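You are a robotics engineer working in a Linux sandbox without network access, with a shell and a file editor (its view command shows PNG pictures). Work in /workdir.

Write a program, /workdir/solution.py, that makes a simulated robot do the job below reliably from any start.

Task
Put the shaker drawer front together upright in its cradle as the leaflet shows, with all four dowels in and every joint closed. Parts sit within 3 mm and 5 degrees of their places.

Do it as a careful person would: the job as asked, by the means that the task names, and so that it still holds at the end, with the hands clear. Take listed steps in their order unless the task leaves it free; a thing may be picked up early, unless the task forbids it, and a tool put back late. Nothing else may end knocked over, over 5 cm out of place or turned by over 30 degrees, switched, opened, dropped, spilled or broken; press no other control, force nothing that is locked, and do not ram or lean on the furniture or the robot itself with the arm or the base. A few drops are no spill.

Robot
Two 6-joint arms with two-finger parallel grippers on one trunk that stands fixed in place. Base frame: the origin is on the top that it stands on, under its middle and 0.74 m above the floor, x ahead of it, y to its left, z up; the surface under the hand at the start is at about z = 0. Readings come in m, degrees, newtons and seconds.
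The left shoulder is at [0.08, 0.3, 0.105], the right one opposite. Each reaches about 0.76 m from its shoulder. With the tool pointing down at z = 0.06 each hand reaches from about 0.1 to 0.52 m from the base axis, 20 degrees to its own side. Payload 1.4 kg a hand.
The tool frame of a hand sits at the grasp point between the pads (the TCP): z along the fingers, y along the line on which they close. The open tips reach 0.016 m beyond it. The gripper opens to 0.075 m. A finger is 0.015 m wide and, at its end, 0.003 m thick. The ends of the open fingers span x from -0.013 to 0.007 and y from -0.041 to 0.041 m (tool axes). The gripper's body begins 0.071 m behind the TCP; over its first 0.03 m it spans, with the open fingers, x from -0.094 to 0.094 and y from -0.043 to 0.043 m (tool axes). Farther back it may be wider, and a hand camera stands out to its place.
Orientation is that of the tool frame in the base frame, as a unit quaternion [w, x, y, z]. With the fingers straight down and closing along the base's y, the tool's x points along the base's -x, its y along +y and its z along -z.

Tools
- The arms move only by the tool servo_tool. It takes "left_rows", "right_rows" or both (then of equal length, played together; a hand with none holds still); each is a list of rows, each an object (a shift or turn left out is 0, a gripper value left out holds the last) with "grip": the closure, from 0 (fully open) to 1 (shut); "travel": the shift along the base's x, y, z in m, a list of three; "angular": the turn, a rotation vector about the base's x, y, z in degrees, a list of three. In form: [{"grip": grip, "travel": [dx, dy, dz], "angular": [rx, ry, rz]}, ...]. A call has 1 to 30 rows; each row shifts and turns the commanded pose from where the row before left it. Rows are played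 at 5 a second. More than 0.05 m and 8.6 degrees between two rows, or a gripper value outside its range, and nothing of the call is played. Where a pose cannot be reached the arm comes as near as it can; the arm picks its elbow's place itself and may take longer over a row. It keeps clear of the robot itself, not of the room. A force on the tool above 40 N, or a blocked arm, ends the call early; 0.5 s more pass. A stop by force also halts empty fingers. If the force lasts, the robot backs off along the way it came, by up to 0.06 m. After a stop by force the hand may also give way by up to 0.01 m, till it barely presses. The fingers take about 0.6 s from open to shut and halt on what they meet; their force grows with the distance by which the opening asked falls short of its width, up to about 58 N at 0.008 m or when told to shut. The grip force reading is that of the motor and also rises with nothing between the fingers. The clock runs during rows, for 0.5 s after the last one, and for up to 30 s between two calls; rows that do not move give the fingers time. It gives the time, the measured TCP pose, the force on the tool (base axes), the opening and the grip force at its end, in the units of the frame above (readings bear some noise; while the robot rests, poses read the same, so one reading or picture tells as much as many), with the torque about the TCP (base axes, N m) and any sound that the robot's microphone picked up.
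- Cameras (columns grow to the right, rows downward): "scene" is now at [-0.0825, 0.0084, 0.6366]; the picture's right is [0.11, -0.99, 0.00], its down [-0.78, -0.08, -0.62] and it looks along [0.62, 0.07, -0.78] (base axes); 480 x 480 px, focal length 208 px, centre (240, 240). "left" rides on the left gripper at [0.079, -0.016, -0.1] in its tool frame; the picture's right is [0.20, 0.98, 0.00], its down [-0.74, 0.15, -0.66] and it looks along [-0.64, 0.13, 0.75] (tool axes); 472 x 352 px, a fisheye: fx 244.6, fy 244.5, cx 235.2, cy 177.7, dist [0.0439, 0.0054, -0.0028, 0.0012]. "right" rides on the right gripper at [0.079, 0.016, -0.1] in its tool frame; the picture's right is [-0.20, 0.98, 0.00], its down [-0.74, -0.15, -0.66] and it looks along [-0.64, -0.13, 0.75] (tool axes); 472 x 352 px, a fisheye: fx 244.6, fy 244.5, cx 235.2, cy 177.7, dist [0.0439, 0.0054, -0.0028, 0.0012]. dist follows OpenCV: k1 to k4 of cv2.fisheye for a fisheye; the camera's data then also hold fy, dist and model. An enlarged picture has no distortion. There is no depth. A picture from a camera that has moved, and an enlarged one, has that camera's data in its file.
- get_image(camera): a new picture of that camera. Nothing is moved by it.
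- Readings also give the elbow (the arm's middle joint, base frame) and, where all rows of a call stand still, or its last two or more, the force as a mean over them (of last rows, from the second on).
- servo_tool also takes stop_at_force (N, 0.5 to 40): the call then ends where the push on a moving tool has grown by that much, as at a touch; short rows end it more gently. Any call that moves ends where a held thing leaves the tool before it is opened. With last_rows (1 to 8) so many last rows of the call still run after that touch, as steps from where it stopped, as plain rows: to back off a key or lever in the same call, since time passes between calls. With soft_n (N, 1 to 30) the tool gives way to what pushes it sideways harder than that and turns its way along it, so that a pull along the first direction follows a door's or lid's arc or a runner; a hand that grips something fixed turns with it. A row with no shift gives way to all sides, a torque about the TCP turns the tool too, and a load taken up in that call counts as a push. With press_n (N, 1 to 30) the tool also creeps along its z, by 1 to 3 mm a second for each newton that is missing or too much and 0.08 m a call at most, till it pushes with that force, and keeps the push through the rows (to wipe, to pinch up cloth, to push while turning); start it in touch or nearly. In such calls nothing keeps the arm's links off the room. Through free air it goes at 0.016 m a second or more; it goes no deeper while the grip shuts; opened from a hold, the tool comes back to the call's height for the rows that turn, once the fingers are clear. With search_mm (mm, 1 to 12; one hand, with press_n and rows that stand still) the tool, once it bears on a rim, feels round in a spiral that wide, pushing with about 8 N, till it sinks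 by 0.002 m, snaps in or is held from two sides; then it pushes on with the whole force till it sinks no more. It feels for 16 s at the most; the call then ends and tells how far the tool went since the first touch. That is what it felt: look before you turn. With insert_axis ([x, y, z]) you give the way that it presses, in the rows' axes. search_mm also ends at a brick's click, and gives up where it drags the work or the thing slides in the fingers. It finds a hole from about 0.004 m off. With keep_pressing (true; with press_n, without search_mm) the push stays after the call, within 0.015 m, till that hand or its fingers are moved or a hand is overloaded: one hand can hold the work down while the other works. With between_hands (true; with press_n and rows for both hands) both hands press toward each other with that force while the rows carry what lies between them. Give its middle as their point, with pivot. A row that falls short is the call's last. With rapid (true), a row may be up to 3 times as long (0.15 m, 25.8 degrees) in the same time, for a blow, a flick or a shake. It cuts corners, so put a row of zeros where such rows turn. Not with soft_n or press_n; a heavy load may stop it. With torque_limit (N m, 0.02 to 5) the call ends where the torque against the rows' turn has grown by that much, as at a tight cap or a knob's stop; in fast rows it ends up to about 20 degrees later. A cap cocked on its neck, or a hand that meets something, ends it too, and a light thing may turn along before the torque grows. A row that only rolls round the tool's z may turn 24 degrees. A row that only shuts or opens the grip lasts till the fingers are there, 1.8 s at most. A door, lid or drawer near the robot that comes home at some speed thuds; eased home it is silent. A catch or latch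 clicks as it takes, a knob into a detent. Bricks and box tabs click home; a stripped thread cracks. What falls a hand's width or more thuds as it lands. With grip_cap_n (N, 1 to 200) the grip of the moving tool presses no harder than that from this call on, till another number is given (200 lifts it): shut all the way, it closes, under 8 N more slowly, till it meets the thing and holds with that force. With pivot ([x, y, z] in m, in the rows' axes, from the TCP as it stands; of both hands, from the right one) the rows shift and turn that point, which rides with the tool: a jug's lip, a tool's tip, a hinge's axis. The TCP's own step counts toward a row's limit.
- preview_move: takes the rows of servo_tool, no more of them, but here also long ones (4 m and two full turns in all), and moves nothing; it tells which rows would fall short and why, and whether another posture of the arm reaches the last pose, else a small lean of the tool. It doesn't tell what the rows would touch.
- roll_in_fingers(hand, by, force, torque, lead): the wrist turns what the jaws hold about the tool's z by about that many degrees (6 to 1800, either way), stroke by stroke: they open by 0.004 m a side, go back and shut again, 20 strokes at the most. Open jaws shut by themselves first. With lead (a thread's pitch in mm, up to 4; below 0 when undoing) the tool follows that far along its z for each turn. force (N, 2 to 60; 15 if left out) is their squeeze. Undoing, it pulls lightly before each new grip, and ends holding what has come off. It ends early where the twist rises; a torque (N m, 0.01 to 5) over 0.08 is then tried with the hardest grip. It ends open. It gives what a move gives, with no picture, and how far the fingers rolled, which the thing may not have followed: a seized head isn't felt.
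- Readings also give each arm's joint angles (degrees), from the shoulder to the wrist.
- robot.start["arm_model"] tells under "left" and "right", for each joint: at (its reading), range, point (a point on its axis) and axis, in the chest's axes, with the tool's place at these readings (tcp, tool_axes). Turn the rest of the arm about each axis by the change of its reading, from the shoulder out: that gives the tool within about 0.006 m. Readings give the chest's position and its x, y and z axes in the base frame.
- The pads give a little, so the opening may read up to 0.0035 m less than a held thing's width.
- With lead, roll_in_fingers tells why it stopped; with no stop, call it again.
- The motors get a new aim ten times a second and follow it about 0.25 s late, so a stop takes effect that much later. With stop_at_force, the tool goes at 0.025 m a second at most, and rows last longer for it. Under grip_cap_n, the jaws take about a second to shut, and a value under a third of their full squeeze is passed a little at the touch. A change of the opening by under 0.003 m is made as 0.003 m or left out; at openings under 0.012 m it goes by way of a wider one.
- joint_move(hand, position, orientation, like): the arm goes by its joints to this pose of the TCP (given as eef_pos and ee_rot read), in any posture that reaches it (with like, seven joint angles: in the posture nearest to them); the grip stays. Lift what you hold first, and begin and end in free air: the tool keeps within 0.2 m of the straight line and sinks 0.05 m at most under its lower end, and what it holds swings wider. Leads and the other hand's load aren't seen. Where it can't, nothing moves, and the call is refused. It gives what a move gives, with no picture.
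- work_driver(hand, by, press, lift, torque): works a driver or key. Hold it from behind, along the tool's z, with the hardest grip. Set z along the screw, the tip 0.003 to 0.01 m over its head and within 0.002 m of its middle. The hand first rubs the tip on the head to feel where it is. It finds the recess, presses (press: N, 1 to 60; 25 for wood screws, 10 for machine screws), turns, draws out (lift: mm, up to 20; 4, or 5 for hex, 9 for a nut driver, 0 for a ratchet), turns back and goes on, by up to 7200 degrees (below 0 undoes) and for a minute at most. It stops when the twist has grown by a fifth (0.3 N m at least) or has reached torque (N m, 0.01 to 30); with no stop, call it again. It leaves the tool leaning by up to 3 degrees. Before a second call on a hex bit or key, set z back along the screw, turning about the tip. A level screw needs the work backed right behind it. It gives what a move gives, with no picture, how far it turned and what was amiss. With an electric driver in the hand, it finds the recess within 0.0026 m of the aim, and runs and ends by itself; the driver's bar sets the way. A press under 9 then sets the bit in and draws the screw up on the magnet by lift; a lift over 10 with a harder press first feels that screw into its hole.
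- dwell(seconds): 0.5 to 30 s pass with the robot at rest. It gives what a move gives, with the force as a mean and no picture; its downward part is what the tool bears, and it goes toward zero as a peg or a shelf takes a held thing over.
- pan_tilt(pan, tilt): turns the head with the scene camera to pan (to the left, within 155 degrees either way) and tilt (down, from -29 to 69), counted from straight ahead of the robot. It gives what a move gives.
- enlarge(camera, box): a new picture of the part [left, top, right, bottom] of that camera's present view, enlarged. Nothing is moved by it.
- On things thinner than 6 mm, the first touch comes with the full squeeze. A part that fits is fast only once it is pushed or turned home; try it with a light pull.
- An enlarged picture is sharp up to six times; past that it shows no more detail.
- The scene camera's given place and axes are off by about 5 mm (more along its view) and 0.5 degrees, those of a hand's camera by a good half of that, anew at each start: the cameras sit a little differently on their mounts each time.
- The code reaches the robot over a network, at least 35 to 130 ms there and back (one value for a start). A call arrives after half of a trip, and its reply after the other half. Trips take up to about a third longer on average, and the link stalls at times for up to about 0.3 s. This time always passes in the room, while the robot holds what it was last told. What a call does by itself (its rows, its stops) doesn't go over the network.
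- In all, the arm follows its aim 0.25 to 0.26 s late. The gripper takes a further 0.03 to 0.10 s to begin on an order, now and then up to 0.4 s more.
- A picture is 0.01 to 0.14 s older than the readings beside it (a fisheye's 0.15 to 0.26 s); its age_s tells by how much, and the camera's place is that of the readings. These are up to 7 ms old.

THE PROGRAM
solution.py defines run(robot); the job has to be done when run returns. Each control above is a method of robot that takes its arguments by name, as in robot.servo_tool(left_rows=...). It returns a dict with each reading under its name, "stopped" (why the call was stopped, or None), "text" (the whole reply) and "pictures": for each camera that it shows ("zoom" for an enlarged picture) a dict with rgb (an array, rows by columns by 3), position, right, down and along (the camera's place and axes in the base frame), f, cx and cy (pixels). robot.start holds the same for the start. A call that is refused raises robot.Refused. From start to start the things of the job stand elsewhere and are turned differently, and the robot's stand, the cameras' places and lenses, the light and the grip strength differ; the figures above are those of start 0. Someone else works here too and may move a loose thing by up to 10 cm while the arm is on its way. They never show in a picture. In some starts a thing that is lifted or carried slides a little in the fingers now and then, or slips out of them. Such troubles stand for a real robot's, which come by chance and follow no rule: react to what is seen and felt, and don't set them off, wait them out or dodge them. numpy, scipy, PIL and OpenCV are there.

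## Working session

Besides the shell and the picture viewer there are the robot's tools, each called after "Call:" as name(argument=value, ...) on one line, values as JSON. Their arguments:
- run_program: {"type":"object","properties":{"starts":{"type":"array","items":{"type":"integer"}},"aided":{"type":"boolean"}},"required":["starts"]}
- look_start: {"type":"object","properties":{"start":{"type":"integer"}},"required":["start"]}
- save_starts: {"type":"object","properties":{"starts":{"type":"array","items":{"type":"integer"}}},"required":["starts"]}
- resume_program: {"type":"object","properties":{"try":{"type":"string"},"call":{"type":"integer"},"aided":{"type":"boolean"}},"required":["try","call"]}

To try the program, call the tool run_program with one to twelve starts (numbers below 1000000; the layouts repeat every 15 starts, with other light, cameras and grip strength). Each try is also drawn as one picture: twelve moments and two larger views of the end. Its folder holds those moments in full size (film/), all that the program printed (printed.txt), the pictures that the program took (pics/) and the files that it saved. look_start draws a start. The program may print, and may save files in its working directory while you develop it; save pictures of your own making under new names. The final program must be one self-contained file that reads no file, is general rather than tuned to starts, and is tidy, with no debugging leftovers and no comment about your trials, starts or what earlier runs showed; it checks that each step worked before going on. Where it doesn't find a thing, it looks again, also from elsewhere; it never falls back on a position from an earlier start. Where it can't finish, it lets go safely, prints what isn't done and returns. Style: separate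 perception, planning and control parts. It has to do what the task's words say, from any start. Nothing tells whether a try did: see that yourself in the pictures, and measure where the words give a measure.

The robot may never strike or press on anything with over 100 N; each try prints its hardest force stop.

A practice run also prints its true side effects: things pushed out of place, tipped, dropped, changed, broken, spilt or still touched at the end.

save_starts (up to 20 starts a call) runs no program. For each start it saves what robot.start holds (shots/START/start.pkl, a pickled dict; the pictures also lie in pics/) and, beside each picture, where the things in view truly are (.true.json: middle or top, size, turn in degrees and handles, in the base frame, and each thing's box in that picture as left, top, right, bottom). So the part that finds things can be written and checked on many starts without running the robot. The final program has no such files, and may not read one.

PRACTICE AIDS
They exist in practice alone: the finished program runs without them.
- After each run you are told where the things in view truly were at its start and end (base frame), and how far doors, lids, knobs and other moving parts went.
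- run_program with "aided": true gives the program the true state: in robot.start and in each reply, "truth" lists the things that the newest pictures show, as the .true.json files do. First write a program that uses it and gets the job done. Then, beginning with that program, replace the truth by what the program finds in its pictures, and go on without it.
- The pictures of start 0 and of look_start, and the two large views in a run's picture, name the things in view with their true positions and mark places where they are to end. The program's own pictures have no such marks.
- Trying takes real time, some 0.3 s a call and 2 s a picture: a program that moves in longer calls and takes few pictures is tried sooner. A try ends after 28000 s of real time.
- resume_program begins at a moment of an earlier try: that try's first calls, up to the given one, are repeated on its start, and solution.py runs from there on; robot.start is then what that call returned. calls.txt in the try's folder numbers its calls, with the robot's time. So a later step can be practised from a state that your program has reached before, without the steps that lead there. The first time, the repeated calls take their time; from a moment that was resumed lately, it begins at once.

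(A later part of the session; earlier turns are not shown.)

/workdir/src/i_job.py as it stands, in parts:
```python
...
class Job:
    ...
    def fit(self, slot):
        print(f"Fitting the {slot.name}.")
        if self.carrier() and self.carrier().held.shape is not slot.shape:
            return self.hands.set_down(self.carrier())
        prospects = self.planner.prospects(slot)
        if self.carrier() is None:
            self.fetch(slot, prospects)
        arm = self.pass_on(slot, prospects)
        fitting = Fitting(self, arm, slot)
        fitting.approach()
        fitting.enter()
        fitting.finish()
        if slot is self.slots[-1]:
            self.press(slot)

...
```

View /workdir/runs/024_start31/film.png

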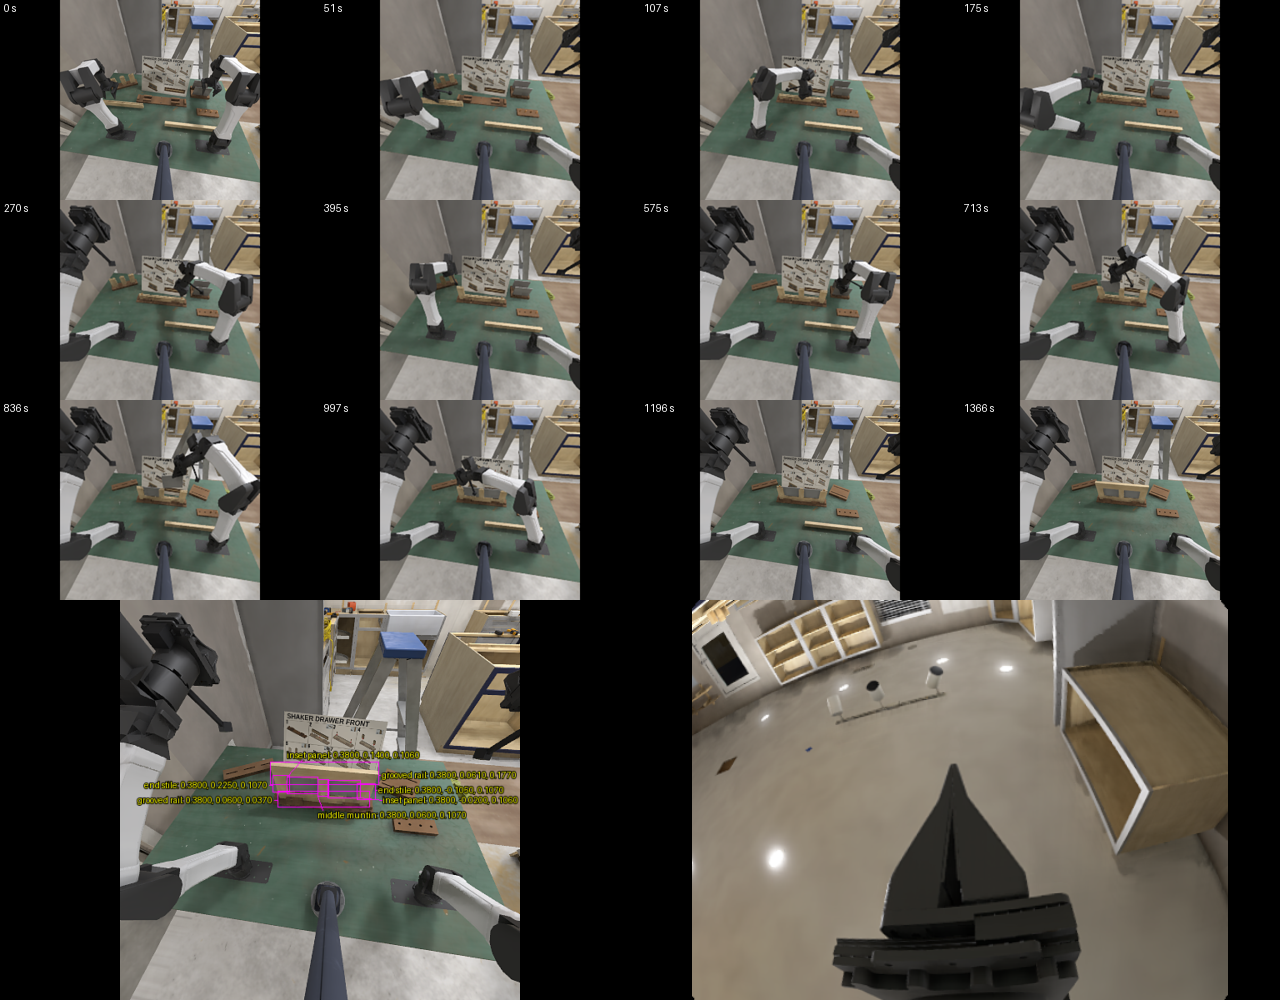

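```bash
cd /workdir; for s in 31 32 33 38 40; do echo "=== $s"; grep -n 'Setback\|not home\|^left\|moved\|^slid\|lowest\|hand over\|look around\|^search\|STOP\|sound\|^Fitting\|^pressed' runs/024_start$s/printed.txt | cut -c1-150 | sed 's/^[0-9]*://' | tr '\n' ';' | sed 's/Fitting the/\n/g; s/  */ /g'; echo; done
```

```text
=== 31
search scene ['leaflet', 'cradle', 'rail', 'rail', 'stile holder', 'panel holder', 'dowel holder'] not found [];
 bottom rail.; moved rail [-1.5 0.1 -5.3 -0. -0.2 0.1];left [ 0.6 -0.4 0.6 0.2 0.2 -0. ];
 first lower dowel.;left [ 0. -0. -2. -0.7 0.2 -0.4];
 second lower dowel.;left [ 1.2 -0.1 -1.6 0.1 0.4 -0.3];
 first stile.;left [ 0.1 -0.6 0.4 -0. -0. -0.3];
 second stile.;left [-0.7 0.4 0.3 -0.1 -0. 0.2];
 muntin.;left [ 0.4 -0.7 -0. -0. -0. -0.6];
 first panel.;slide [ 0.4 0. 0.1 0.2 0.1 -23. ];slid [ -1. 1.6 0.1 -0.1 0.1 -22.2]; moved panel [-1.3 0.3 -1. -1.4 0.1 -0. ]; moved panel [-1.7 0.9 -0.7 -0.2 -0.8 -0.5]; moved panel [ 1.2 -0.3 1.7 1. -1.2 -0.3]; moved panel [-4. 0.1 -1.1 0.4 1.3 0.3]; moved leaflet [-1.6 -1.3 1.5 -0. 0.1 -0.2];lowest 0.0; moved panel [ 0.7 0.4 -1.4 -0.2 0.5 0.2];left [ 0.4 0.1 -0.7 -0.7 0.4 0.2];The muntin is not home yet.; moved panel [ 1.8 -0.1 -1.4 0.1 0.1 -0. ];left [ 1.5 0.1 -0.4 0. -0. 0. ];
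 second panel.;lowest 0.0; moved panel [ 0.3 0.3 -1.6 0. 0.1 0. ];left [ 1.1 -0.1 -0.9 -0.1 -0. 0.1];
 first upper dowel.; [692] STOP stopped in row 23 (right hand): the arm was blocked (hand on something outside); the commanded pose is now the measured one; moved stile [-0.2 -0.4 7.3 0.3 -0.4 -1. ]; moved panel [-3. -0.4 0.9 -0.3 1.3 -0.1]; [696] STOP stopped in row 30 (right hand): the arm was blocked (hand on something outside); the commanded pose is now the measured one; moved panel [ 0.9 0.3 6.2 -0. -2.3 0.2]; [700] STOP stopped in row 30 (right hand): the arm was blocked (hand on something outside); the commanded pose is now the measured one;left [ 0.3 -0.5 7.6 -0.9 -0.2 -0.3]; moved stile [ 0.2 0.1 -6. 0. 0.2 -0.4]; moved dowel [-0.1 0. -5.8 0.2 0.1 0.1];The first upper dowel is not home yet.; moved dowel [ 0.5 -0. -3. 0.3 -0. -0.2];pressed [ 0.5 -0.1 -1.9 -0.7 -0.4 -0.3] [-2. -1.9];
 second upper dowel.; moved dowel [ 1.1 0.2 -2.6 0.4 0.2 0. ];left [ 0.3 -0. -1.5 0.2 0.5 0.4];
 top rail.;left [-0.1 0.6 -0.6 0.1 -0.1 -0.1];pressed [-0.2 0.5 -0.6 0.1 -0. -0.1] [0.7 0.5];
=== 32
search scene ['leaflet', 'cradle', 'rail', 'rail', 'stile holder', 'panel holder', 'dowel holder'] not found [];
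 bottom rail.;left [-0.4 -0.2 0.5 -0. 0.2 0.2];
 first lower dowel.;left [-0.7 -0.1 -2. -0.4 -0.2 0.1];
 second lower dowel.;left [-0.3 -0.5 -0.8 0.2 -0.3 0.2];
 first stile.;left [-0.9 -0.1 0.1 -0.2 -0.1 -0.1];
 second stile.;left [0.7 0.3 0.1 0.2 0.1 0.5];
 muntin.;left [-1. -0.4 0.9 0.4 0.1 0.1];
 first panel.;slide [-0.1 0.3 0.1 0. 0.1 15.5]; moved leaflet [ 2.6 0.3 0.4 -0. 0. -0.1];slid [ 0.6 3.7 0.1 -0.2 0. 13.9]; moved leaflet [-1. -4.5 1.2 0. 0. -0.1]; moved panel [ 0.5 -0.1 1.2 -0.2 -0. 0. ];lowest 0.0;left [ 0. -0.4 0.7 -0.2 -0.4 0. ];The muntin is not home yet.;left [ 0.3 -0.4 0.2 0.2 0.1 -0.2];
 second panel.; moved panel [ 0.3 1. -1.3 0.7 -0.3 -1. ];@559 hand over from right; moved panel [ 3.1 0.2 1.9 -0.2 -0.5 -0.4]; moved panel [-3.3 -0.3 0.1 -0.1 1.8 0.1]; moved panel [ 5.6 -0.1 -4.9 0.1 2.1 -0.1]; moved panel [-2.6 -0.1 -1.8 0.1 4. 0.2];lowest 0.0; moved panel [-0. -0. -1.3 -0. -0.2 -0. ];left [-0.1 -0.6 0.4 -0.3 -0.4 -0.2];
 first upper dowel.; moved dowel [ 0.1 -0.1 -9.1 0.1 -0.5 0.2];left [ 0.3 0.9 -2. 0.6 -0.9 0.4];
 second upper dowel.;left [ 1.6 -0.4 4.7 1.2 0.4 0.2];The second upper dowel is not home yet.; moved dowel [ 0.1 0. -6.6 -0.2 0.6 -0. ];pressed [ 1.6 -0.2 -1.9 1.1 1.6 0.3] [-1.8 -2.1];
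 top rail.;left [ 1.2 0.7 -2.1 -0. -0.5 -0. ]; moved rail [-0.2 -0.3 1.8 0.1 0.4 0.1]; moved leaflet [ 1.5 -1.1 -0.7 -0. -0.3 0.4];pressed [ 1.4 0.4 -0.5 0. -0.1 -0. ] [0.7 0.3];
=== 33
search scene ['leaflet', 'cradle', 'rail', 'rail', 'stile holder', 'panel holder', 'dowel holder'] not found [];
 bottom rail.;Setback: the rail has its groove on the other side.;
 bottom rail.;left [ 0.3 -0.4 0.3 -0. -0.1 -0.2];
 first lower dowel.; moved leaflet [ 6.3 5.4 3.5 -0. 0.9 -1.6]; moved dowel [-0.8 0.2 -1.2 0.5 3. -0. ];left [ 0.3 0.1 -2. -0.4 -0.1 -0.3];
 second lower dowel.;left [ 0.5 -0.4 -1.8 -0.1 -0.1 -0.2];
 first stile.; moved leaflet [-1.5 -2.6 -1.5 -0. -0.3 0.6];left [-0.7 -0.5 -0. 0.1 0. -0.2];
 second stile.; moved stile [ 0.4 3.7 -4.7 2. -0.3 -0. ]; moved stile [-0.1 -0.2 -1. -0. 0. 0. ];left [ 0.2 0.7 0.5 -0. 0.2 0.1];
 muntin.;left [-0.6 1. -1.5 0.2 -0.2 -0.2];
 first panel.;@399 hand over from right; moved leaflet [-1.5 -1.5 0.9 -0. -0.1 0.1]; moved panel [-0.1 0.1 -1.8 0. -0.5 0.2];Setback: the panel does not show where it was.;
 first panel.;@424 hand over from right; moved panel [ 3.6 -0.1 8.9 -0. -1.7 -0.4]; moved panel [-10.4 0.2 -4.7 -0.3 -1.2 0.1]; moved panel [-2.6 -0.1 3.7 -0.3 2.3 0.3];lowest 0.009000000000000001; moved panel [ 1.4 0. -0.9 0. -0.9 0. ];left [-0.8 0.1 -0.2 -0.1 -0.4 0.2];
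 second panel.;@547 hand over from right; moved panel [-1. 0.2 6.7 0.2 0.3 0.3]; moved panel [-4.1 0.3 -9.1 0.3 3.8 0.2];lowest 0.051000000000000004;left [-0.4 0.3 -0.6 -0.2 0.3 0.1];
 first upper dowel.;left [-0.4 0.4 -1.8 0.7 0.2 0.7];
 second upper dowel.; moved panel [-3.5 0.2 1.9 -0.6 0. 0.2]; moved dowel [ 0.4 0. -4.6 1. -0.4 -0.2]; moved panel [ 3.7 -0.1 -3.1 0.5 0.4 -0.1];left [ 1. 0.4 1.7 2. -1.4 -0.4];The second upper dowel is not home yet.; moved dowel [ 0.1 0.4 -2.5 -0.2 0.1 0.1];pressed [ 0.9 0.8 -0.8 1.7 -1.1 -0.6] [-0.9 -0.8];
 top rail.; moved rail [-0.1 0.2 -1.2 0.1 0.7 0.1]; moved stile [-0.4 0.2 -1.8 -0. -0.1 0.6];left [ 0.7 0.1 -2.2 0.3 -0.3 0.2]; moved rail [-0.7 -0.2 2.8 -0.2 0.5 0.1];pressed [-0.1 -0.3 -0.8 -0.4 0.2 0.2] [0.2 1.4];
=== 38
 moved rail [ 7.2 -2.1 0. -0. 0.1 -0.3]; moved rail [-7.7 -3.2 0. -0. -0.1 -0.2];search scene ['leaflet', 'cradle', 'rail', 'rail', 'stile holder', 'panel holder', 'dowel holder'] not found [];
 bottom rail.;left [-0.4 -0.2 0.5 -0.1 0.1 0. ];
 first lower dowel.; moved dowel [ 0.1 0.7 1.3 -0. 0. 0. ];left [-0.7 0.4 -0.1 -0.3 -0. -0.5];
 second lower dowel.;left [-0.5 -0.1 -1.7 0.2 0.5 0.1];
 first stile.;left [-1. 0.3 0.1 0.1 0.2 0.1];
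 second stile.;left [ 1.4 0. 0.4 -0.2 0.1 -0.4];
 muntin.;left [-1. -0. -0.4 -0.3 -0. -0.4];
 first panel.;slide [ 16.4 -11.8 0.2 0.1 0. 23.1];slid [12.1 -6.2 0.1 0. 0. 22.1]; moved panel [-4.2 0.3 -0.8 0.5 -0.6 0.3]; moved panel [-1.1 -0. -1.7 0.2 0.2 0.1]; moved panel [ 0.4 -0.2 -1.1 -0.2 0.2 0. ];lowest 0.0; moved panel [ 3.3 0.7 -0.9 -0.2 0.4 -0.3];left [ 0.6 0.5 -0.4 -0.2 0.6 -0.3];The muntin is not home yet.; moved panel [ 0.1 0.2 -1.4 0.3 -0.1 0.2];left [-0.7 -0.2 -0.1 0. 0. -0.3];
 second panel.; moved leaflet [ 1.8 -0.3 -0.2 0. 0.2 -0.4]; moved panel [ 0.9 -0.2 1.6 -0.1 -0.2 -0.1]; moved panel [-0.5 -0. -6.5 -0.1 0.4 0. ];lowest 0.024; moved panel [ 0.6 0.1 6.5 0.2 -0.6 -0. ];left [-0.6 0.1 -0.8 -0.1 0.2 -0. ];
 first upper dowel.; moved leaflet [-1.3 -2.1 -1.2 0. 0.1 -0.1]; moved dowel [-0.2 -0. -5.4 -0.2 -0.1 -0. ];left [-0.9 0.6 -2. 0.6 -0.3 -0.3];
 second upper dowel.; moved dowel [-0.4 -0. -3.1 0.1 0.1 -0. ];left [ 0.1 -0. 2.5 0.5 0.9 -0. ];The second upper dowel is not home yet.; moved dowel [-1.1 0.4 -4. 0. -0.1 0.1];pressed [-1.3 0.5 -1.5 0.6 0.9 0.1] [-1.5 -1.6];
 top rail.;@793 hand over from left;left [-0.6 -0.2 -2.6 -0.1 -0.7 -0.2]; moved rail [-0.4 0. 3.2 0.1 0.1 0.1];pressed [-1.2 -0.3 -0.6 -0. -0. -0.1] [0.7 0.5];
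=== 40
search scene ['leaflet', 'cradle', 'rail', 'rail', 'stile holder', 'panel holder', 'dowel holder'] not found [];
 bottom rail.;left [-0.4 -0.4 0.4 0.1 0.1 -0. ];
 first lower dowel.;left [-0.6 0.4 -1.9 -0.7 -0.1 -0.3];
 second lower dowel.;left [-0.5 -0.5 -2. -0.2 -0.2 -0.1];
 first stile.; moved leaflet [-2. -2.6 -0.9 0. 0.3 -0.5];left [-0. -0.1 0.1 -0.1 -0. -0.3];
 second stile.;left [ 0.7 0.7 -0.1 -0.1 -0. 0.1];
 muntin.;left [-0.9 -0.7 -0.1 -0.1 0.1 -0.2];
 first panel.;slide [ 0.5 -0.2 0. 0. 0. -15.4];slid [ -1. 1.8 0.1 0. 0.1 -14.6]; moved leaflet [ 1.6 1.3 -1.2 0. 0.1 -0.2]; moved panel [-4.3 0.2 -1.1 0.3 -0.5 0.1];lowest 0.0; moved panel [ 2.5 0. -0.1 0. 0.3 -0.1];left [ 1. -0. 0.4 -0.1 0.2 -0.1];The muntin is not home yet.; moved panel [ 1. -0.1 -0.9 0. 0.6 0.1];left [ 0.4 0.1 -0.2 0.1 -0.1 0.2];
 second panel.; moved leaflet [ 3.8 1.6 -1.8 -0. 0.2 -0.3];lowest 0.0; moved panel [-0.2 0. -1.1 -0. -0.1 -0.1];left [ 0.3 -0.5 -0.6 -0.1 -0. -0.4];
 first upper dowel.; moved leaflet [-3. -2.6 -1.5 -0. 0.9 -1.5]; moved dowel [ 0.1 -0.3 -4.3 -0.3 -0.1 0.1]; moved panel [ 2.4 0.1 -0.2 -0.1 -0.3 -0. ];left [-0.2 0.2 -2. -0.1 -0.5 -0.3]; moved leaflet [ 2.1 -5.1 3.2 0. -0.8 1.4];
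 second upper dowel.;left [-0. -0.4 2.8 -0.2 0.5 -0.2];The second upper dowel is not home yet.; moved dowel [-0.3 -0. -4.8 0.7 -0.1 0.1];pressed [-0.5 -0.4 -1.9 0.5 0.7 -0.1] [-1.8 -1.9];
 top rail.;left [-0.6 0.8 -2. 0. -0.6 -0. ];pressed [-1. 0.7 -1.2 0.1 -0.1 0. ] [1.5 0.9];The top rail is not home yet.;pressed [-1. 0.5 -1. 0.1 -0. 0. ] [1. 0.9];
```

```bash
cd /workdir; awk '/Fitting the muntin/,/Fitting the first panel/' runs/024_start31/printed.txt | cut -c1-200 | grep -v '^steer\|^down\|^up'; awk '/Fitting the muntin/,/Fitting the first panel/' runs/024_start38/printed.txt | cut -c1-200 | grep -v '^steer\|^down\|^up'
```

```text
Fitting the muntin.
== muntin left 0.17 [ 0.  0. 30.] 155 0.04
  [338] fit tool 2.3mm 0.57° | sti:0.98/90 mun:0.95/84 cra:0.93/14 rai:0.92/11 sti:0.97/30
  [341] fit tool 1.5mm 0.09° | sti:0.96/47 mun:0.92/189
shut 0.0391 [0.  0.3 0.2]
  [350] fit tool 0.5mm 0.17° | sti:0.96/51 mun*:0.90/39
  [354] fit tool 0.7mm 0.41° | lea:0.68/115 cra:0.81/93 rai:0.99/175 sti:0.95/18 sti:0.97/36 mun*:0.74/135 sti:0.89/18
  [358] fit tool 0.9mm 0.17° | lea:0.74/104 cra:0.86/96 rai:0.99/200 sti:0.78/17 sti:0.96/24 mun*:0.71/86 sti:0.94/15
look [-3.1 -1.3  5.1] h [13.8 13.1] lean [-1.   1.2  0.1] F [ 3.2 -2.2  0.7]
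hop 0 0
  [364] fit tool 0.2mm 0.06° | lea:0.74/102 cra:0.86/93 rai:0.99/194 sti:0.88/15 sti:0.91/21 mun*:0.72/87 sti:0.94/16
look [ 0.4 -0.5  3.5] h [11.7 12. ] lean [ 0.2 -0.4  0. ] F [1.7 0.3 0.8]
  [369] fit tool 0.7mm 0.13° | lea:0.76/103 cra:0.87/101 rai:0.99/193 sti:0.81/15 sti:0.91/21 mun*:0.70/87 sti:0.94/16
look [ 0.4 -0.5  3.6] h [11.8 12. ] lean [ 0.2 -0.4 -0.1] F [ 0.2 -0.5  0.3]
  [373] fit tool 0.4mm 0.10° | lea:0.75/103 cra:0.90/105 rai:0.99/193 sti:0.88/15 sti:0.91/21 mun*:0.72/87 sti:0.94/16
look [ 0.3 -0.4  3.7] h [11.8 12. ] lean [ 0.1 -0.4 -0.2] F [ 0.7 -1.2 -0.7]
@374 entered
push 3 F [-1.2  1.7  2.6] off [-0.5  0.4  0.2]
  [378] fit tool 0.3mm 0.10° | lea:0.71/118 cra:0.81/118 rai:0.99/195 sti:0.80/14 sti:0.95/20 mun*:0.71/85 sti:0.93/14
look [-0.2 -0.2 -8.1] h [0.  0.2] lean [ 0.  -0.3 -0.4] F [-1.2  1.7  2.6]
  [382] fit tool 0.3mm 0.09° | lea:0.72/117 cra:0.79/118 rai:0.99/196 sti:0.87/14 sti:0.95/20 mun*:0.71/84 sti:0.93/14
look [-0.2 -0.4 -8.1] h [0.  0.1] lean [-0.1 -0.2 -0.4] F [-1.1  1.8 -0.8]
  [387] fit tool 0.2mm 0.21° | lea:0.76/117 cra:0.89/98 rai:0.99/145 sti:0.80/19 sti:0.94/35 mun:0.81/89 sti:0.89/18
left [ 0.4 -0.7 -0.  -0.  -0.  -0.6]
@387 stock
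  [397] fit | lea:0.72/155 cra:0.92/233 rai:1.00/203 rai:0.89/90 sti:0.97/79 pan:0.97/36 dow:0.98/48 sti:0.99/83 mun:0.93/118 sti:0.59/82 pan:0.84/18 pan:0.96/26 dow:0.70/9
stock stile[-0.  -0.4  0.2  0.   0.2 -0.3] stile[-1.1  0.8  0.  -0.2  0.  -0.1] untin[ 0.1 -0.6 -0.1 -0.1  0.1 -0.3]
Fitting the first panel.
Fitting the muntin.
== muntin left 0.2 [ 0.  0. 30.] 155 0.04
  [314] fit tool 0.8mm 0.30° ?leaflet:0.35 | sti:0.99/80 mun:0.96/101
  [317] fit tool 1.6mm 0.25° ?leaflet:0.33 | sti:0.97/73 mun:0.97/182
shut 0.0393 [1.3 0.5 0.8]
  [324] fit tool 0.5mm 0.11° ?leaflet:0.32 | sti:0.98/53 mun*:0.95/40
  [328] fit tool 2.4mm 0.29° | lea:0.91/115 cra:0.94/128 rai:1.00/202 sti:0.89/36 mun*:0.83/128 sti:0.96/27
  [332] fit tool 0.4mm 0.01° | lea:0.90/111 cra:0.89/165 rai:1.00/203 sti:0.81/26 mun*:0.74/87 sti:0.95/19
look [-0.8 -0.6  6.3] h [14.9 14.4] lean [-0.7  0.7  0.2] F [ 1.6 -1.   0.8]
hop 0 0
  [336] fit tool 0.6mm 0.03° | lea:0.91/115 cra:0.88/167 rai:0.99/197 sti:0.78/22 mun*:0.78/86 sti:0.95/18
look [-0.4  0.   1.9] h [10.1 10.1] lean [ 0.1 -0.1 -0.1] F [-0.3 -0.7 -0.3]
@337 entered
push 3 F [ 1.5 -1.2  3.5] off [0.1 0.9 0. ]
  [341] fit tool 0.3mm 0.07° | lea:0.91/117 cra:0.89/173 rai:0.99/199 sti:0.76/20 mun*:0.73/83 sti:0.94/16
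look [-0.5  0.1 -8.2] h [-0.1 -0. ] lean [-0.1 -0.1 -0.1] F [ 1.5 -1.2  3.5]
  [345] fit tool 0.2mm 0.05° | lea:0.92/117 cra:0.93/173 rai:0.99/199 sti:0.76/20 mun*:0.72/86 sti:0.88/16
look [-0.5 -0.  -8.2] h [-0.1 -0. ] lean [-0.2 -0.1 -0.1] F [ 1.1 -0.9  1.1]
  [350] fit tool 0.4mm 0.18° | lea:0.90/115 cra:0.91/149 rai:0.99/181 sti:0.89/37 mun:0.86/85 sti:0.96/25
left [-1.  -0.  -0.4 -0.3 -0.  -0.4]
@350 stock
  [360] fit | lea:0.81/164 cra:0.90/383 rai:1.00/225 rai:0.81/100 sti:0.97/37 pan:0.97/34 dow:0.98/60 sti:0.97/97 mun:0.72/94 sti:0.76/95 pan:0.90/20 pan:0.80/14 dow:0.54/12 dow:0.57/13
stock stile[-0.9  0.1  0.1 -0.1  0.2 -0.2] stile[ 0.5  0.1  0.  -0.1 -0.  -0.5] untin[-1.   0.  -0.4 -0.3  0.  -0.4]
Fitting the first panel.
```

```bash
cd /workdir && ls && wc -l src/*.py && cat build.py && ls runs | tail -20
```

```text
__pycache__
b5
bak
build.py
dev
final.py
mont.py
pics
runs
shots
solution.py
src
start0
view
   336 src/a_geometry.py
   374 src/b_edges.py
   118 src/c_search.py
   322 src/d_world.py
   157 src/e_space.py
   236 src/f2_planner.py
   181 src/f_plans.py
   210 src/g_arms.py
   169 src/h_eyes.py
   514 src/i_job.py
  2617 total
"""Concatenates src/*.py into final.py"""
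import re
ORDER='a_geometry b_edges c_search d_world e_space f_plans f2_planner g_arms h_eyes i_job'.split()
parts=[re.sub(r'^from \w+ import \*\n','',open(f'/workdir/src/{n}.py').read()).strip('\n') for n in ORDER]
open('/workdir/final.py','w').write('\n\n\n'.join(parts)+'\n')
022_start2
022_start3
022_start4
022_start5
022_start6
022_start7
023_start10
023_start11
023_start12
023_start13
023_start14
023_start3
023_start8
023_start9
024_start31
024_start32
024_start33
024_start37
024_start38
024_start40
```

```bash
cd /workdir && sed -n 1,420p src/i_job.py
```

```text
from h_eyes import *
# ======================================================================================
# Control: taking, carrying, pressing and letting go
# ======================================================================================

BERTH = 25 * MM


class Hands:
    """The moves that are the same for every part."""

    def __init__(self, world, arms, eyes, planner):
        self.world, self.arms, self.eyes, self.planner = world, arms, eyes, planner
        self.doubts = set()

    def raise_arms(self):
        for arm in self.arms:
            halfway = (arm.tool.q + PARKED) / 2
            arm.follow([np.r_[arm.tool.q[0], halfway[1:]], PARKED])

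    def travel(self, arm, posture):
        for _ in range(2):
            route = PathFinder(self.planner.space(arm), arm.posture(), posture, BERTH, self.planner.random).find()
            if route:
                return arm.follow([arm.tool.readings_for(q) for q in route[1:]])
            arm.withdraw(20 * MM * UP)
        raise Setback(f"there is no free way for the {arm.hand} arm")

    def park(self, arm):
        postures = PARKED + np.radians([[0, 0, 0, 0, 0, roll] for roll in (0, 45, -45, 90, -90)])
        posture = postures[np.argmax(np.minimum(self.planner.space(arm).clearance(postures), BERTH)) if arm.held else 0]
        if np.abs(arm.posture() - posture).max() > 8 * DEG:
            self.travel(arm, posture)

    def go_near(self, arm, T, ways, room=4 * DEG):
        """Takes the tool to the pose T shifted by the first of these ways for which the arm has room."""
        postures = arm.chain.solve(np.array([eased(arm.chain, pose(None, way) @ T, room) for way in ways]))
        fitness = np.minimum(arm.chain.margin(postures) / (2 * DEG), self.planner.space(arm).clearance(postures) / (8 * MM))
        self.travel(arm, postures[np.argmax(np.minimum(fitness, 1.0))])

    def look_around(self, sought):
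        """Searches the table with the cameras of the hands."""
        for arm, x, y in itertools.product(self.planner.free_arms(), (0.25, 0.5), (-0.18, 0.18)):
            posture = self.planner.lookout(arm, arm.chain.base * [0, 1, 0] + [x, y, 0]) if sought else None
            if posture is not None:
                self.park(self.planner.other(arm))
                self.travel(arm, posture)
                pictures = self.eyes.look(arm).pictures
                sought = self.eyes.search(arm.hand, pictures, [thing for thing in sought if thing in self.world.misplaced()])

    @staticmethod
    def depth_in(arm, part, T, way):
        """How far the tool has to go along a way from T until its fingers are off the part."""
        centres, radii = tool_spheres(0.0, arm.camera.relative[:3, 3])
        backs = np.arange(15, 125, 5) * MM
        gaps = Obstacles([part]).gaps(transform(T, centres) + backs[:, None, None] * way, radii)
        return backs[min(np.argmax(np.r_[gaps > 3 * MM, True]), len(backs) - 1)]

    def make_sure_of(self, thing):
        """Raises a setback the first time that a thing does not show where it is believed to be."""
        if thing.seen < WELL_SEEN and thing.frame not in self.doubts:
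            self.doubts.add(thing.frame)
            raise Setback(f"the {thing.name} does not show where it was")

    def grip(self, arm, part, grasp, way=UP):
        """Closes the fingers on a part, coming in against `way` and looking twice on the way."""
        def target(back=0.0):
            self.world.things()
            return pose(None, back * way) @ part.T @ grasp.T

        loose = part.support if part.support in self.world.holders else part
        depth = self.depth_in(arm, part, target(), way)
        if part.support is not self.planner.other(arm):
            self.park(self.planner.other(arm))
        arm.open_to(grasp.width + 2 * FINGER_ROOM)
        self.go_near(arm, target(), (depth + np.arange(65, 0, -15) * MM)[:, None] * way)
        self.eyes.look(arm, sought=[loose])
        self.make_sure_of(loose)
        if self.planner.space(arm, [part]).clearance(arm.chain.solve(target()[None]))[0] < 5 * MM:
            arm.open_to(grasp.width + FINGER_ROOM)
        with arm.ready_to_withdraw((depth + 15 * MM) * way):
            arm.glide(target(depth + 8 * MM))
            if self.eyes.tell_groove(self.eyes.look(arm, [target()[:3, 3]], from_head=False), part):
                raise Setback(f"the {part.name} has its groove on the other side")
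            self.make_sure_of(loose)
            self.make_sure_of(part)
            arm.glide(target(18 * MM))
            for back in (10, 4, 0):
                arm.steer(target(back * MM), tolerance=0.8 * MM, tries=1 if back else 3)
            arm.shut()
            if not -3.5 * MM < arm.opening - grasp.width < 1.5 * MM:
                part.seen = 0.0
                raise Setback(f"the fingers did not close on the {part.name}")

    def let_go(self, arm, part, way=UP):
        """Opens the fingers, and draws them off the part."""
        arm.open_to(arm.opening + FINGER_ROOM)
        arm.tool.loosen(0.7)
        arm.withdraw((self.depth_in(arm, part, arm.T, way) + 10 * MM) * way)

    def pick(self, arm, part, grasp):
        self.grip(arm, part, grasp)
        arm.take(part)
        arm.withdraw((PICK_LIFT + 4 * MM) * UP)
        self.eyes.look(arm)

    def hand_over(self, giver, costs):
        """Passes the part to the other arm, which takes it with a grasp that is cheap by `costs`."""
        taker, part = self.planner.other(giver), giver.held
        self.park(taker)
        meeting = self.planner.meeting(giver, costs)
        if meeting is None:
            raise Setback(f"there is no way to hand the {part.name} over")
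        posture, grasp = meeting
        self.travel(giver, posture)
        self.eyes.look(giver)
        self.grip(taker, part, grasp, -(part.T @ grasp.T)[:3, 2])
        taker.take(part)
        self.let_go(giver, part, -giver.T[:3, 2])
        self.park(giver)
        self.eyes.look(taker)

    def set_down(self, arm):
        """Lays the part that an arm holds on a free spot of the table."""
        part, T = arm.held, self.planner.resting_place(arm)
        if T is None:
            raise Setback(f"there is no room to lay the {part.name} down")
        self.go_near(arm, T, np.array([50, 30, 15])[:, None] * MM * UP)
        self.eyes.look(arm)
        arm.glide(T, 0.15)
        arm.bear_down([shift(z=-3 * MM) @ T], 2.0)
        part.support = part.frame = None
        arm.open_to(arm.opening + FINGER_ROOM)
        arm.withdraw(50 * MM * UP)

    def slide(self, holder, T):
        """Slides a holder over the table, with one of its parts as a handle."""
        for part in self.world.contents(holder):
            option = self.planner.repick(part, T @ part.frame.relative, [holder, *self.world.contents(holder)])
            if option:
                arm, grasp = option
                self.grip(arm, part, grasp)
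                handle = inverse(arm.T) @ holder.T
                with contextlib.suppress(Stopped):
                    for pace in (0.15, 0.1):
                        arm.glide(T @ inverse(handle), pace)
                at = arm.T @ handle
                holder.frame.move_to(flat_pose(*at[:2, 3], heading(at)))
                self.world.things()
                self.let_go(arm, part)
                self.eyes.look(arm)
                return

    def press(self, part, point, depth, force):
        """Presses a point of a part, which is given in its own axes, down with the shut fingertips."""
        def target(above):
            self.world.things()
            return pose(R, transform(part.T, point) + above * UP - R @ tip)

        option = self.planner.pressing(transform(part.T, point), force)
        if option is None:
            return
        arm, R, tip = option
        self.park(self.planner.other(arm))
        arm.shut()
        self.go_near(arm, target(0.0), np.array([55, 40, 25, 15])[:, None] * MM * UP)
        self.eyes.look(arm)
        with arm.ready_to_withdraw(25 * MM * UP):
            arm.glide(target(14 * MM))
            for aboves in ((10, 6), (3,)):
                self.eyes.look(arm, [transform(part.T, point)])
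                for above in aboves:
                    arm.steer(target(above * MM), tip[None], 0.8 * MM, 3)
            arm.bear_down([target(0.0)], 3.0, 0.1, tip)
            for push in (force, 0.0):
                arm.bear_down([target(-min(depth, 10 * MM))], push, 0.2, tip)
        arm.withdraw(25 * MM * UP)
        self.eyes.look(arm, [transform(part.T, point)], [part])


# ======================================================================================
# Control: fitting a part
# ======================================================================================

HOVER = 3 * MM  # over a mouth, while the part is aimed
ENTERED = -1.5 * MM
ASTRAY = 4.5 * MM  # a tip that is this far from a mouth has gone down beside it
HOPS = 10


class Fitting:
    """Puts the part that an arm holds into its slot."""

    def __init__(self, job, arm, slot):
        self.world, self.eyes, self.planner, self.hands = job.world, job.eyes, job.planner, job.hands
        self.arm, self.slot, self.part = arm, slot, arm.held

    def tool_at(self, T):
        return T @ inverse(self.part.frame.relative)

    def over_seat(self, height):
        return self.tool_at(shift(z=height) @ self.planner.seat(self.slot))

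    def height(self):
        return self.planner.heights(self.slot, self.part).max()

    def tips(self, gate):
        """The points of the part that go into the mouths of a gate."""
        return transform(inverse(gate.offset(0.0) @ self.slot.nominal), gate.points)

    def offsets(self, gate):
        """How far the tips are from the mouths, in the cradle's axes."""
        goal, tips = self.planner.at_gate(self.slot, gate, 0.0), self.tips(gate)
        return (transform(self.part.T, tips) - transform(goal, tips)) @ self.world.cradle.T[:3, :3]

    def above(self, gate):
        return self.offsets(gate)[:, 2].max()

    def miss(self, gate, aside=0.0):
        return np.linalg.norm((self.offsets(gate) - aside)[:, :2], axis=1).max()

    def look(self, gate):
        self.eyes.look(self.arm, gate.mouths(self.world.cradle))

    def steer(self, gate, above, aside, tries):
        T = pose(None, self.world.cradle.T[:3, :3] @ aside) @ self.planner.at_gate(self.slot, gate, above)
        self.arm.steer(self.tool_at(T), transform(self.part.frame.relative, self.tips(gate)), gate.play / 3, tries)

    def rise(self, gate, height, pace):
        """Raises the tips by this much, or lowers them, with no change of aim."""
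        now, then = (self.planner.at_gate(self.slot, gate, self.above(gate) + more) for more in (0.0, height))
        self.arm.glide(then @ inverse(now) @ self.arm.T, pace)

    def approach(self):
        arm, slot, gate, held = self.arm, self.slot, self.slot.gates[0], self.part.frame.relative
        over = self.tool_at(self.planner.at_gate(slot, gate, slot.clear))
        self.hands.go_near(arm, over, np.array([40, 25, 15, 8])[:, None] * MM * UP, 0.0)
        self.eyes.look(arm, [gate.mouths(self.world.cradle).mean(0)])
        has_slid = np.linalg.norm(step_between(held, self.part.frame.relative)[:3]) > 5 * MM
        if has_slid and np.isinf(self.planner.place_costs(arm, slot, [arm.grasp(GRASPS[slot.shape])])[0][0]):
            raise Setback(f"the {slot.name} has slid too far in the fingers")

    def enter(self):
        """Gets the part through its gates. Where it comes down on a rim, it is lifted and aimed a little aside."""
        slot = self.slot
        with self.arm.ready_to_withdraw((slot.clear + 25 * MM) * UP):
            self.arm.glide(self.tool_at(self.planner.at_gate(slot, slot.gates[0], slot.clear + 10 * MM)))
            self.look(slot.gates[0])
            for hops in itertools.count():
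                gate = next((gate for gate in slot.gates if self.above(gate) > ENTERED or self.miss(gate) > ASTRAY), None)
                if gate is None:
                    return
                if hops == HOPS:
                    raise Setback(f"the {slot.name} does not go in")
                turned, radius = gate.tries * 137.5 * DEG, 0.45 * gate.play * math.sqrt(max(gate.tries - 1, 0) % 12)
                self.hop(gate, radius * np.array([0.6 * math.cos(turned), math.sin(turned), 0]))
                gate.tries += 1

    def hop(self, gate, aside):
        """Lifts the tips off the rim, aims them from just over the mouths and sinks them."""
        arm = self.arm
        if self.offsets(gate)[:, 2].min() < HOVER + 2 * MM or arm.is_blocked():
            goal = max(self.offsets(gate)[:, 2].min(), 0.0) + HOVER + 6 * MM
            arm.bear_down([arm.T], 0.0)
            for _ in range(3):
                if goal - self.offsets(gate)[:, 2].min() > 3 * MM:
                    self.rise(gate, goal - self.offsets(gate)[:, 2].min(), 0.15)
        for above in np.arange(self.above(gate) - (gate.pivot == math.inf) * 4 * MM, HOVER + 1 * MM, -4 * MM):
            self.steer(gate, above, aside, 1)
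        for _ in range(3):
            self.steer(gate, HOVER, aside, 5)
            self.look(gate)
            if self.miss(gate, aside) < gate.play / 2 or arm.is_blocked():
                break
        for _ in range(2):
            is_on_course = self.miss(gate, aside) < gate.play + 1.2 * MM or self.above(gate) < 0
            if is_on_course and self.above(gate) > 1 * MM - gate.depth and not arm.is_blocked():
                self.rise(gate, -gate.depth - self.above(gate), 0.05)
        if len(self.slot.gates) > 1 or self.above(gate) > ENTERED - 2 * MM:
            self.look(gate)

    def lowest(self):
        """How near to its seat the hand can bring the part without meeting anything."""
        heights = np.arange(0, max(STOPPING_SHORT) + 1 * MM, 3 * MM)
        spheres = tool_spheres(self.arm.opening + FINGER_ROOM, self.arm.camera.relative[:3, 3])
        space = Space(self.arm.chain, spheres, self.planner.obstacles(self.arm))
        is_free = space.clearance(self.arm.chain.solve(np.array([self.over_seat(h) for h in heights]))) > 0
        return heights[np.argmax(np.r_[is_free[:-1], True])]

    def lower(self):
        """Lowers a part that has a long way to go in its grooves. Tells whether the hand can go all the way."""
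        lowest = self.lowest() if self.height() > 30 * MM else 0.0
        for _ in range(6):
            height = self.height()
            if height > max(lowest + 6 * MM, 30 * MM):
                stations = np.linspace(height, max(height - 22 * MM, lowest), 4)[1:]
                self.arm.bear_down([self.over_seat(h) for h in stations], 1.0, 0.12)
                self.look(self.slot.footing)
        return lowest < 6 * MM

    def drive_home(self):
        """Pushes harder and harder until the part is seated, and rocks it where it hangs on the lip of a groove."""
        arm, slot, before = self.arm, self.slot, math.inf
        for force in slot.seat.pushes:
            arm.bear_down([self.over_seat(0.0)], force)
            self.look(slot.footing)
            if self.height() > 4 * MM and slot.shape in (PANEL, RAIL):
                feet = transform(self.part.frame.relative, ends_of(slot.shape)) - arm.T[2, :3] * slot.shape.high[2]
                arm.rock(self.over_seat(0.0), feet, (1.0 + 0.25 * force) * self.world.cradle.T[:3, 1])
                self.look(slot.footing)
            if self.height() < slot.seat.home or before - 0.5 * MM < self.height() < 6 * MM:
                break
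            before = self.height()
        arm.bear_down([self.over_seat(self.planner.heights(slot, self.part).mean())], 1.0)
        if slot.shape is MUNTIN:
            self.centre()

    def centre(self):
        """Slides the part along its groove to the middle."""
        for _ in range(3):
            self.look(self.slot.footing)
            if self.planner.off_centre(self.slot, self.part) < 0.9 * MM:
                return
            self.arm.bear_down([self.arm.T], 0.0)
            self.arm.steer(self.over_seat(2 * MM), self.part.frame.relative[None, :3, 3], 0.6 * MM, 4)

    def finish(self):
        """Seats the part as far as the hand can, lets go of it and measures how it sits."""
        slot, part, cradle = self.slot, self.part, self.world.cradle
        with self.arm.ready_to_withdraw(25 * MM * UP):
            is_lowered = self.lower()
            if is_lowered:
                self.drive_home()
        slot.part = part
        part.sit_in(cradle, slot.nominal)
        self.hands.let_go(self.arm, part)
        if not is_lowered:
            part.frame.move_to(slot.nominal)
        self.eyes.look(self.arm, slot.footing.mouths(cradle), [part])


# ======================================================================================
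# Control: the job
# ======================================================================================

SETBACKS = 14  # after which the job is given up
MENDINGS = 4  # tries at getting one part home after it was let go


class Job:
    """Looks at the work, does the next thing that it needs, and looks again."""

    def __init__(self, robot):
        self.world, self.slots = World(), assembly_steps()
        self.arms = [Arm(robot, hand) for hand in HANDS]
        self.eyes = Eyes(robot, self.world, self.arms)
        self.planner = Planner(self.world, self.arms, self.slots[0])
        self.hands = Hands(self.world, self.arms, self.eyes, self.planner)
        self.origin, self.hunted, self.setbacks = None, set(), 0

    def carrier(self):
        return next((arm for arm in self.arms if arm.held), None)

    def next_slot(self):
        return next((slot for slot in self.slots if slot.part is None), None)

    def work(self):
        while self.setbacks < SETBACKS:
            try:
                self.take_stock()
                if not self.advance():
                    return
                self.planner.whim = 0.0
            except Setback as setback:
                print(f"Setback: {setback}.")
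                self.setbacks += 1
                self.planner.whim += 0.7
                if isinstance(setback, Dropped):
                    self.account_for(setback.part)

    def take_stock(self):
        """Clears the view and finds out where everything is."""
        for arm in sorted(self.arms, key=lambda arm: arm.held is not None):
            self.hands.park(arm)
        self.eyes.survey()
        lost = [thing for thing in self.world.misplaced() if thing is not self.world.leaflet
                and (thing.frame is None or thing.seen < UNSEEN and thing.frame not in self.hunted)]
        self.hunted.update(thing.frame for thing in lost)
        self.hands.look_around(lost)
        for slot in self.slots:
            if slot.part and slot.part.support is not self.world.cradle:
                slot.part = None
        for thing in lost:
            if thing.frame is None:
                raise Setback(f"a {thing.name} is not to be found")

    def account_for(self, part):
        """A part that slips where it was taken or over its seat falls in there. Else it has to be searched for."""
        slot, (frame, support) = self.next_slot(), self.origin
        at, origin = part.frame.predict()[:3, 3], frame.predict()[:3, 3]
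        if slot.shape is part.shape and np.linalg.norm((at - self.planner.seat(slot)[:3, 3]) * [1, 1, 0.1]) < 15 * MM:
            slot.part = part
            part.sit_in(self.world.cradle, slot.nominal)
            part.frame.move_to(slot.nominal)
        elif support in [None] + self.world.holders and np.linalg.norm((at - origin) * [1, 1, 0.3]) < 20 * MM:
            part.frame, part.support = frame, support
            frame.move_to(frame.relative)
        else:
            part.frame = part.support = None
        part.seen = 0.0

    def advance(self):
        """Mends one of the last parts or else fits the next one. Tells whether there was anything left to do."""
        slot = self.next_slot()
        for earlier in self.slots[:self.slots.index(slot) if slot else None][-2:]:
            if earlier.mendings < MENDINGS and not self.planner.is_home(earlier):
                self.mend(earlier)
                return True
        if slot:
            self.fit(slot)
```

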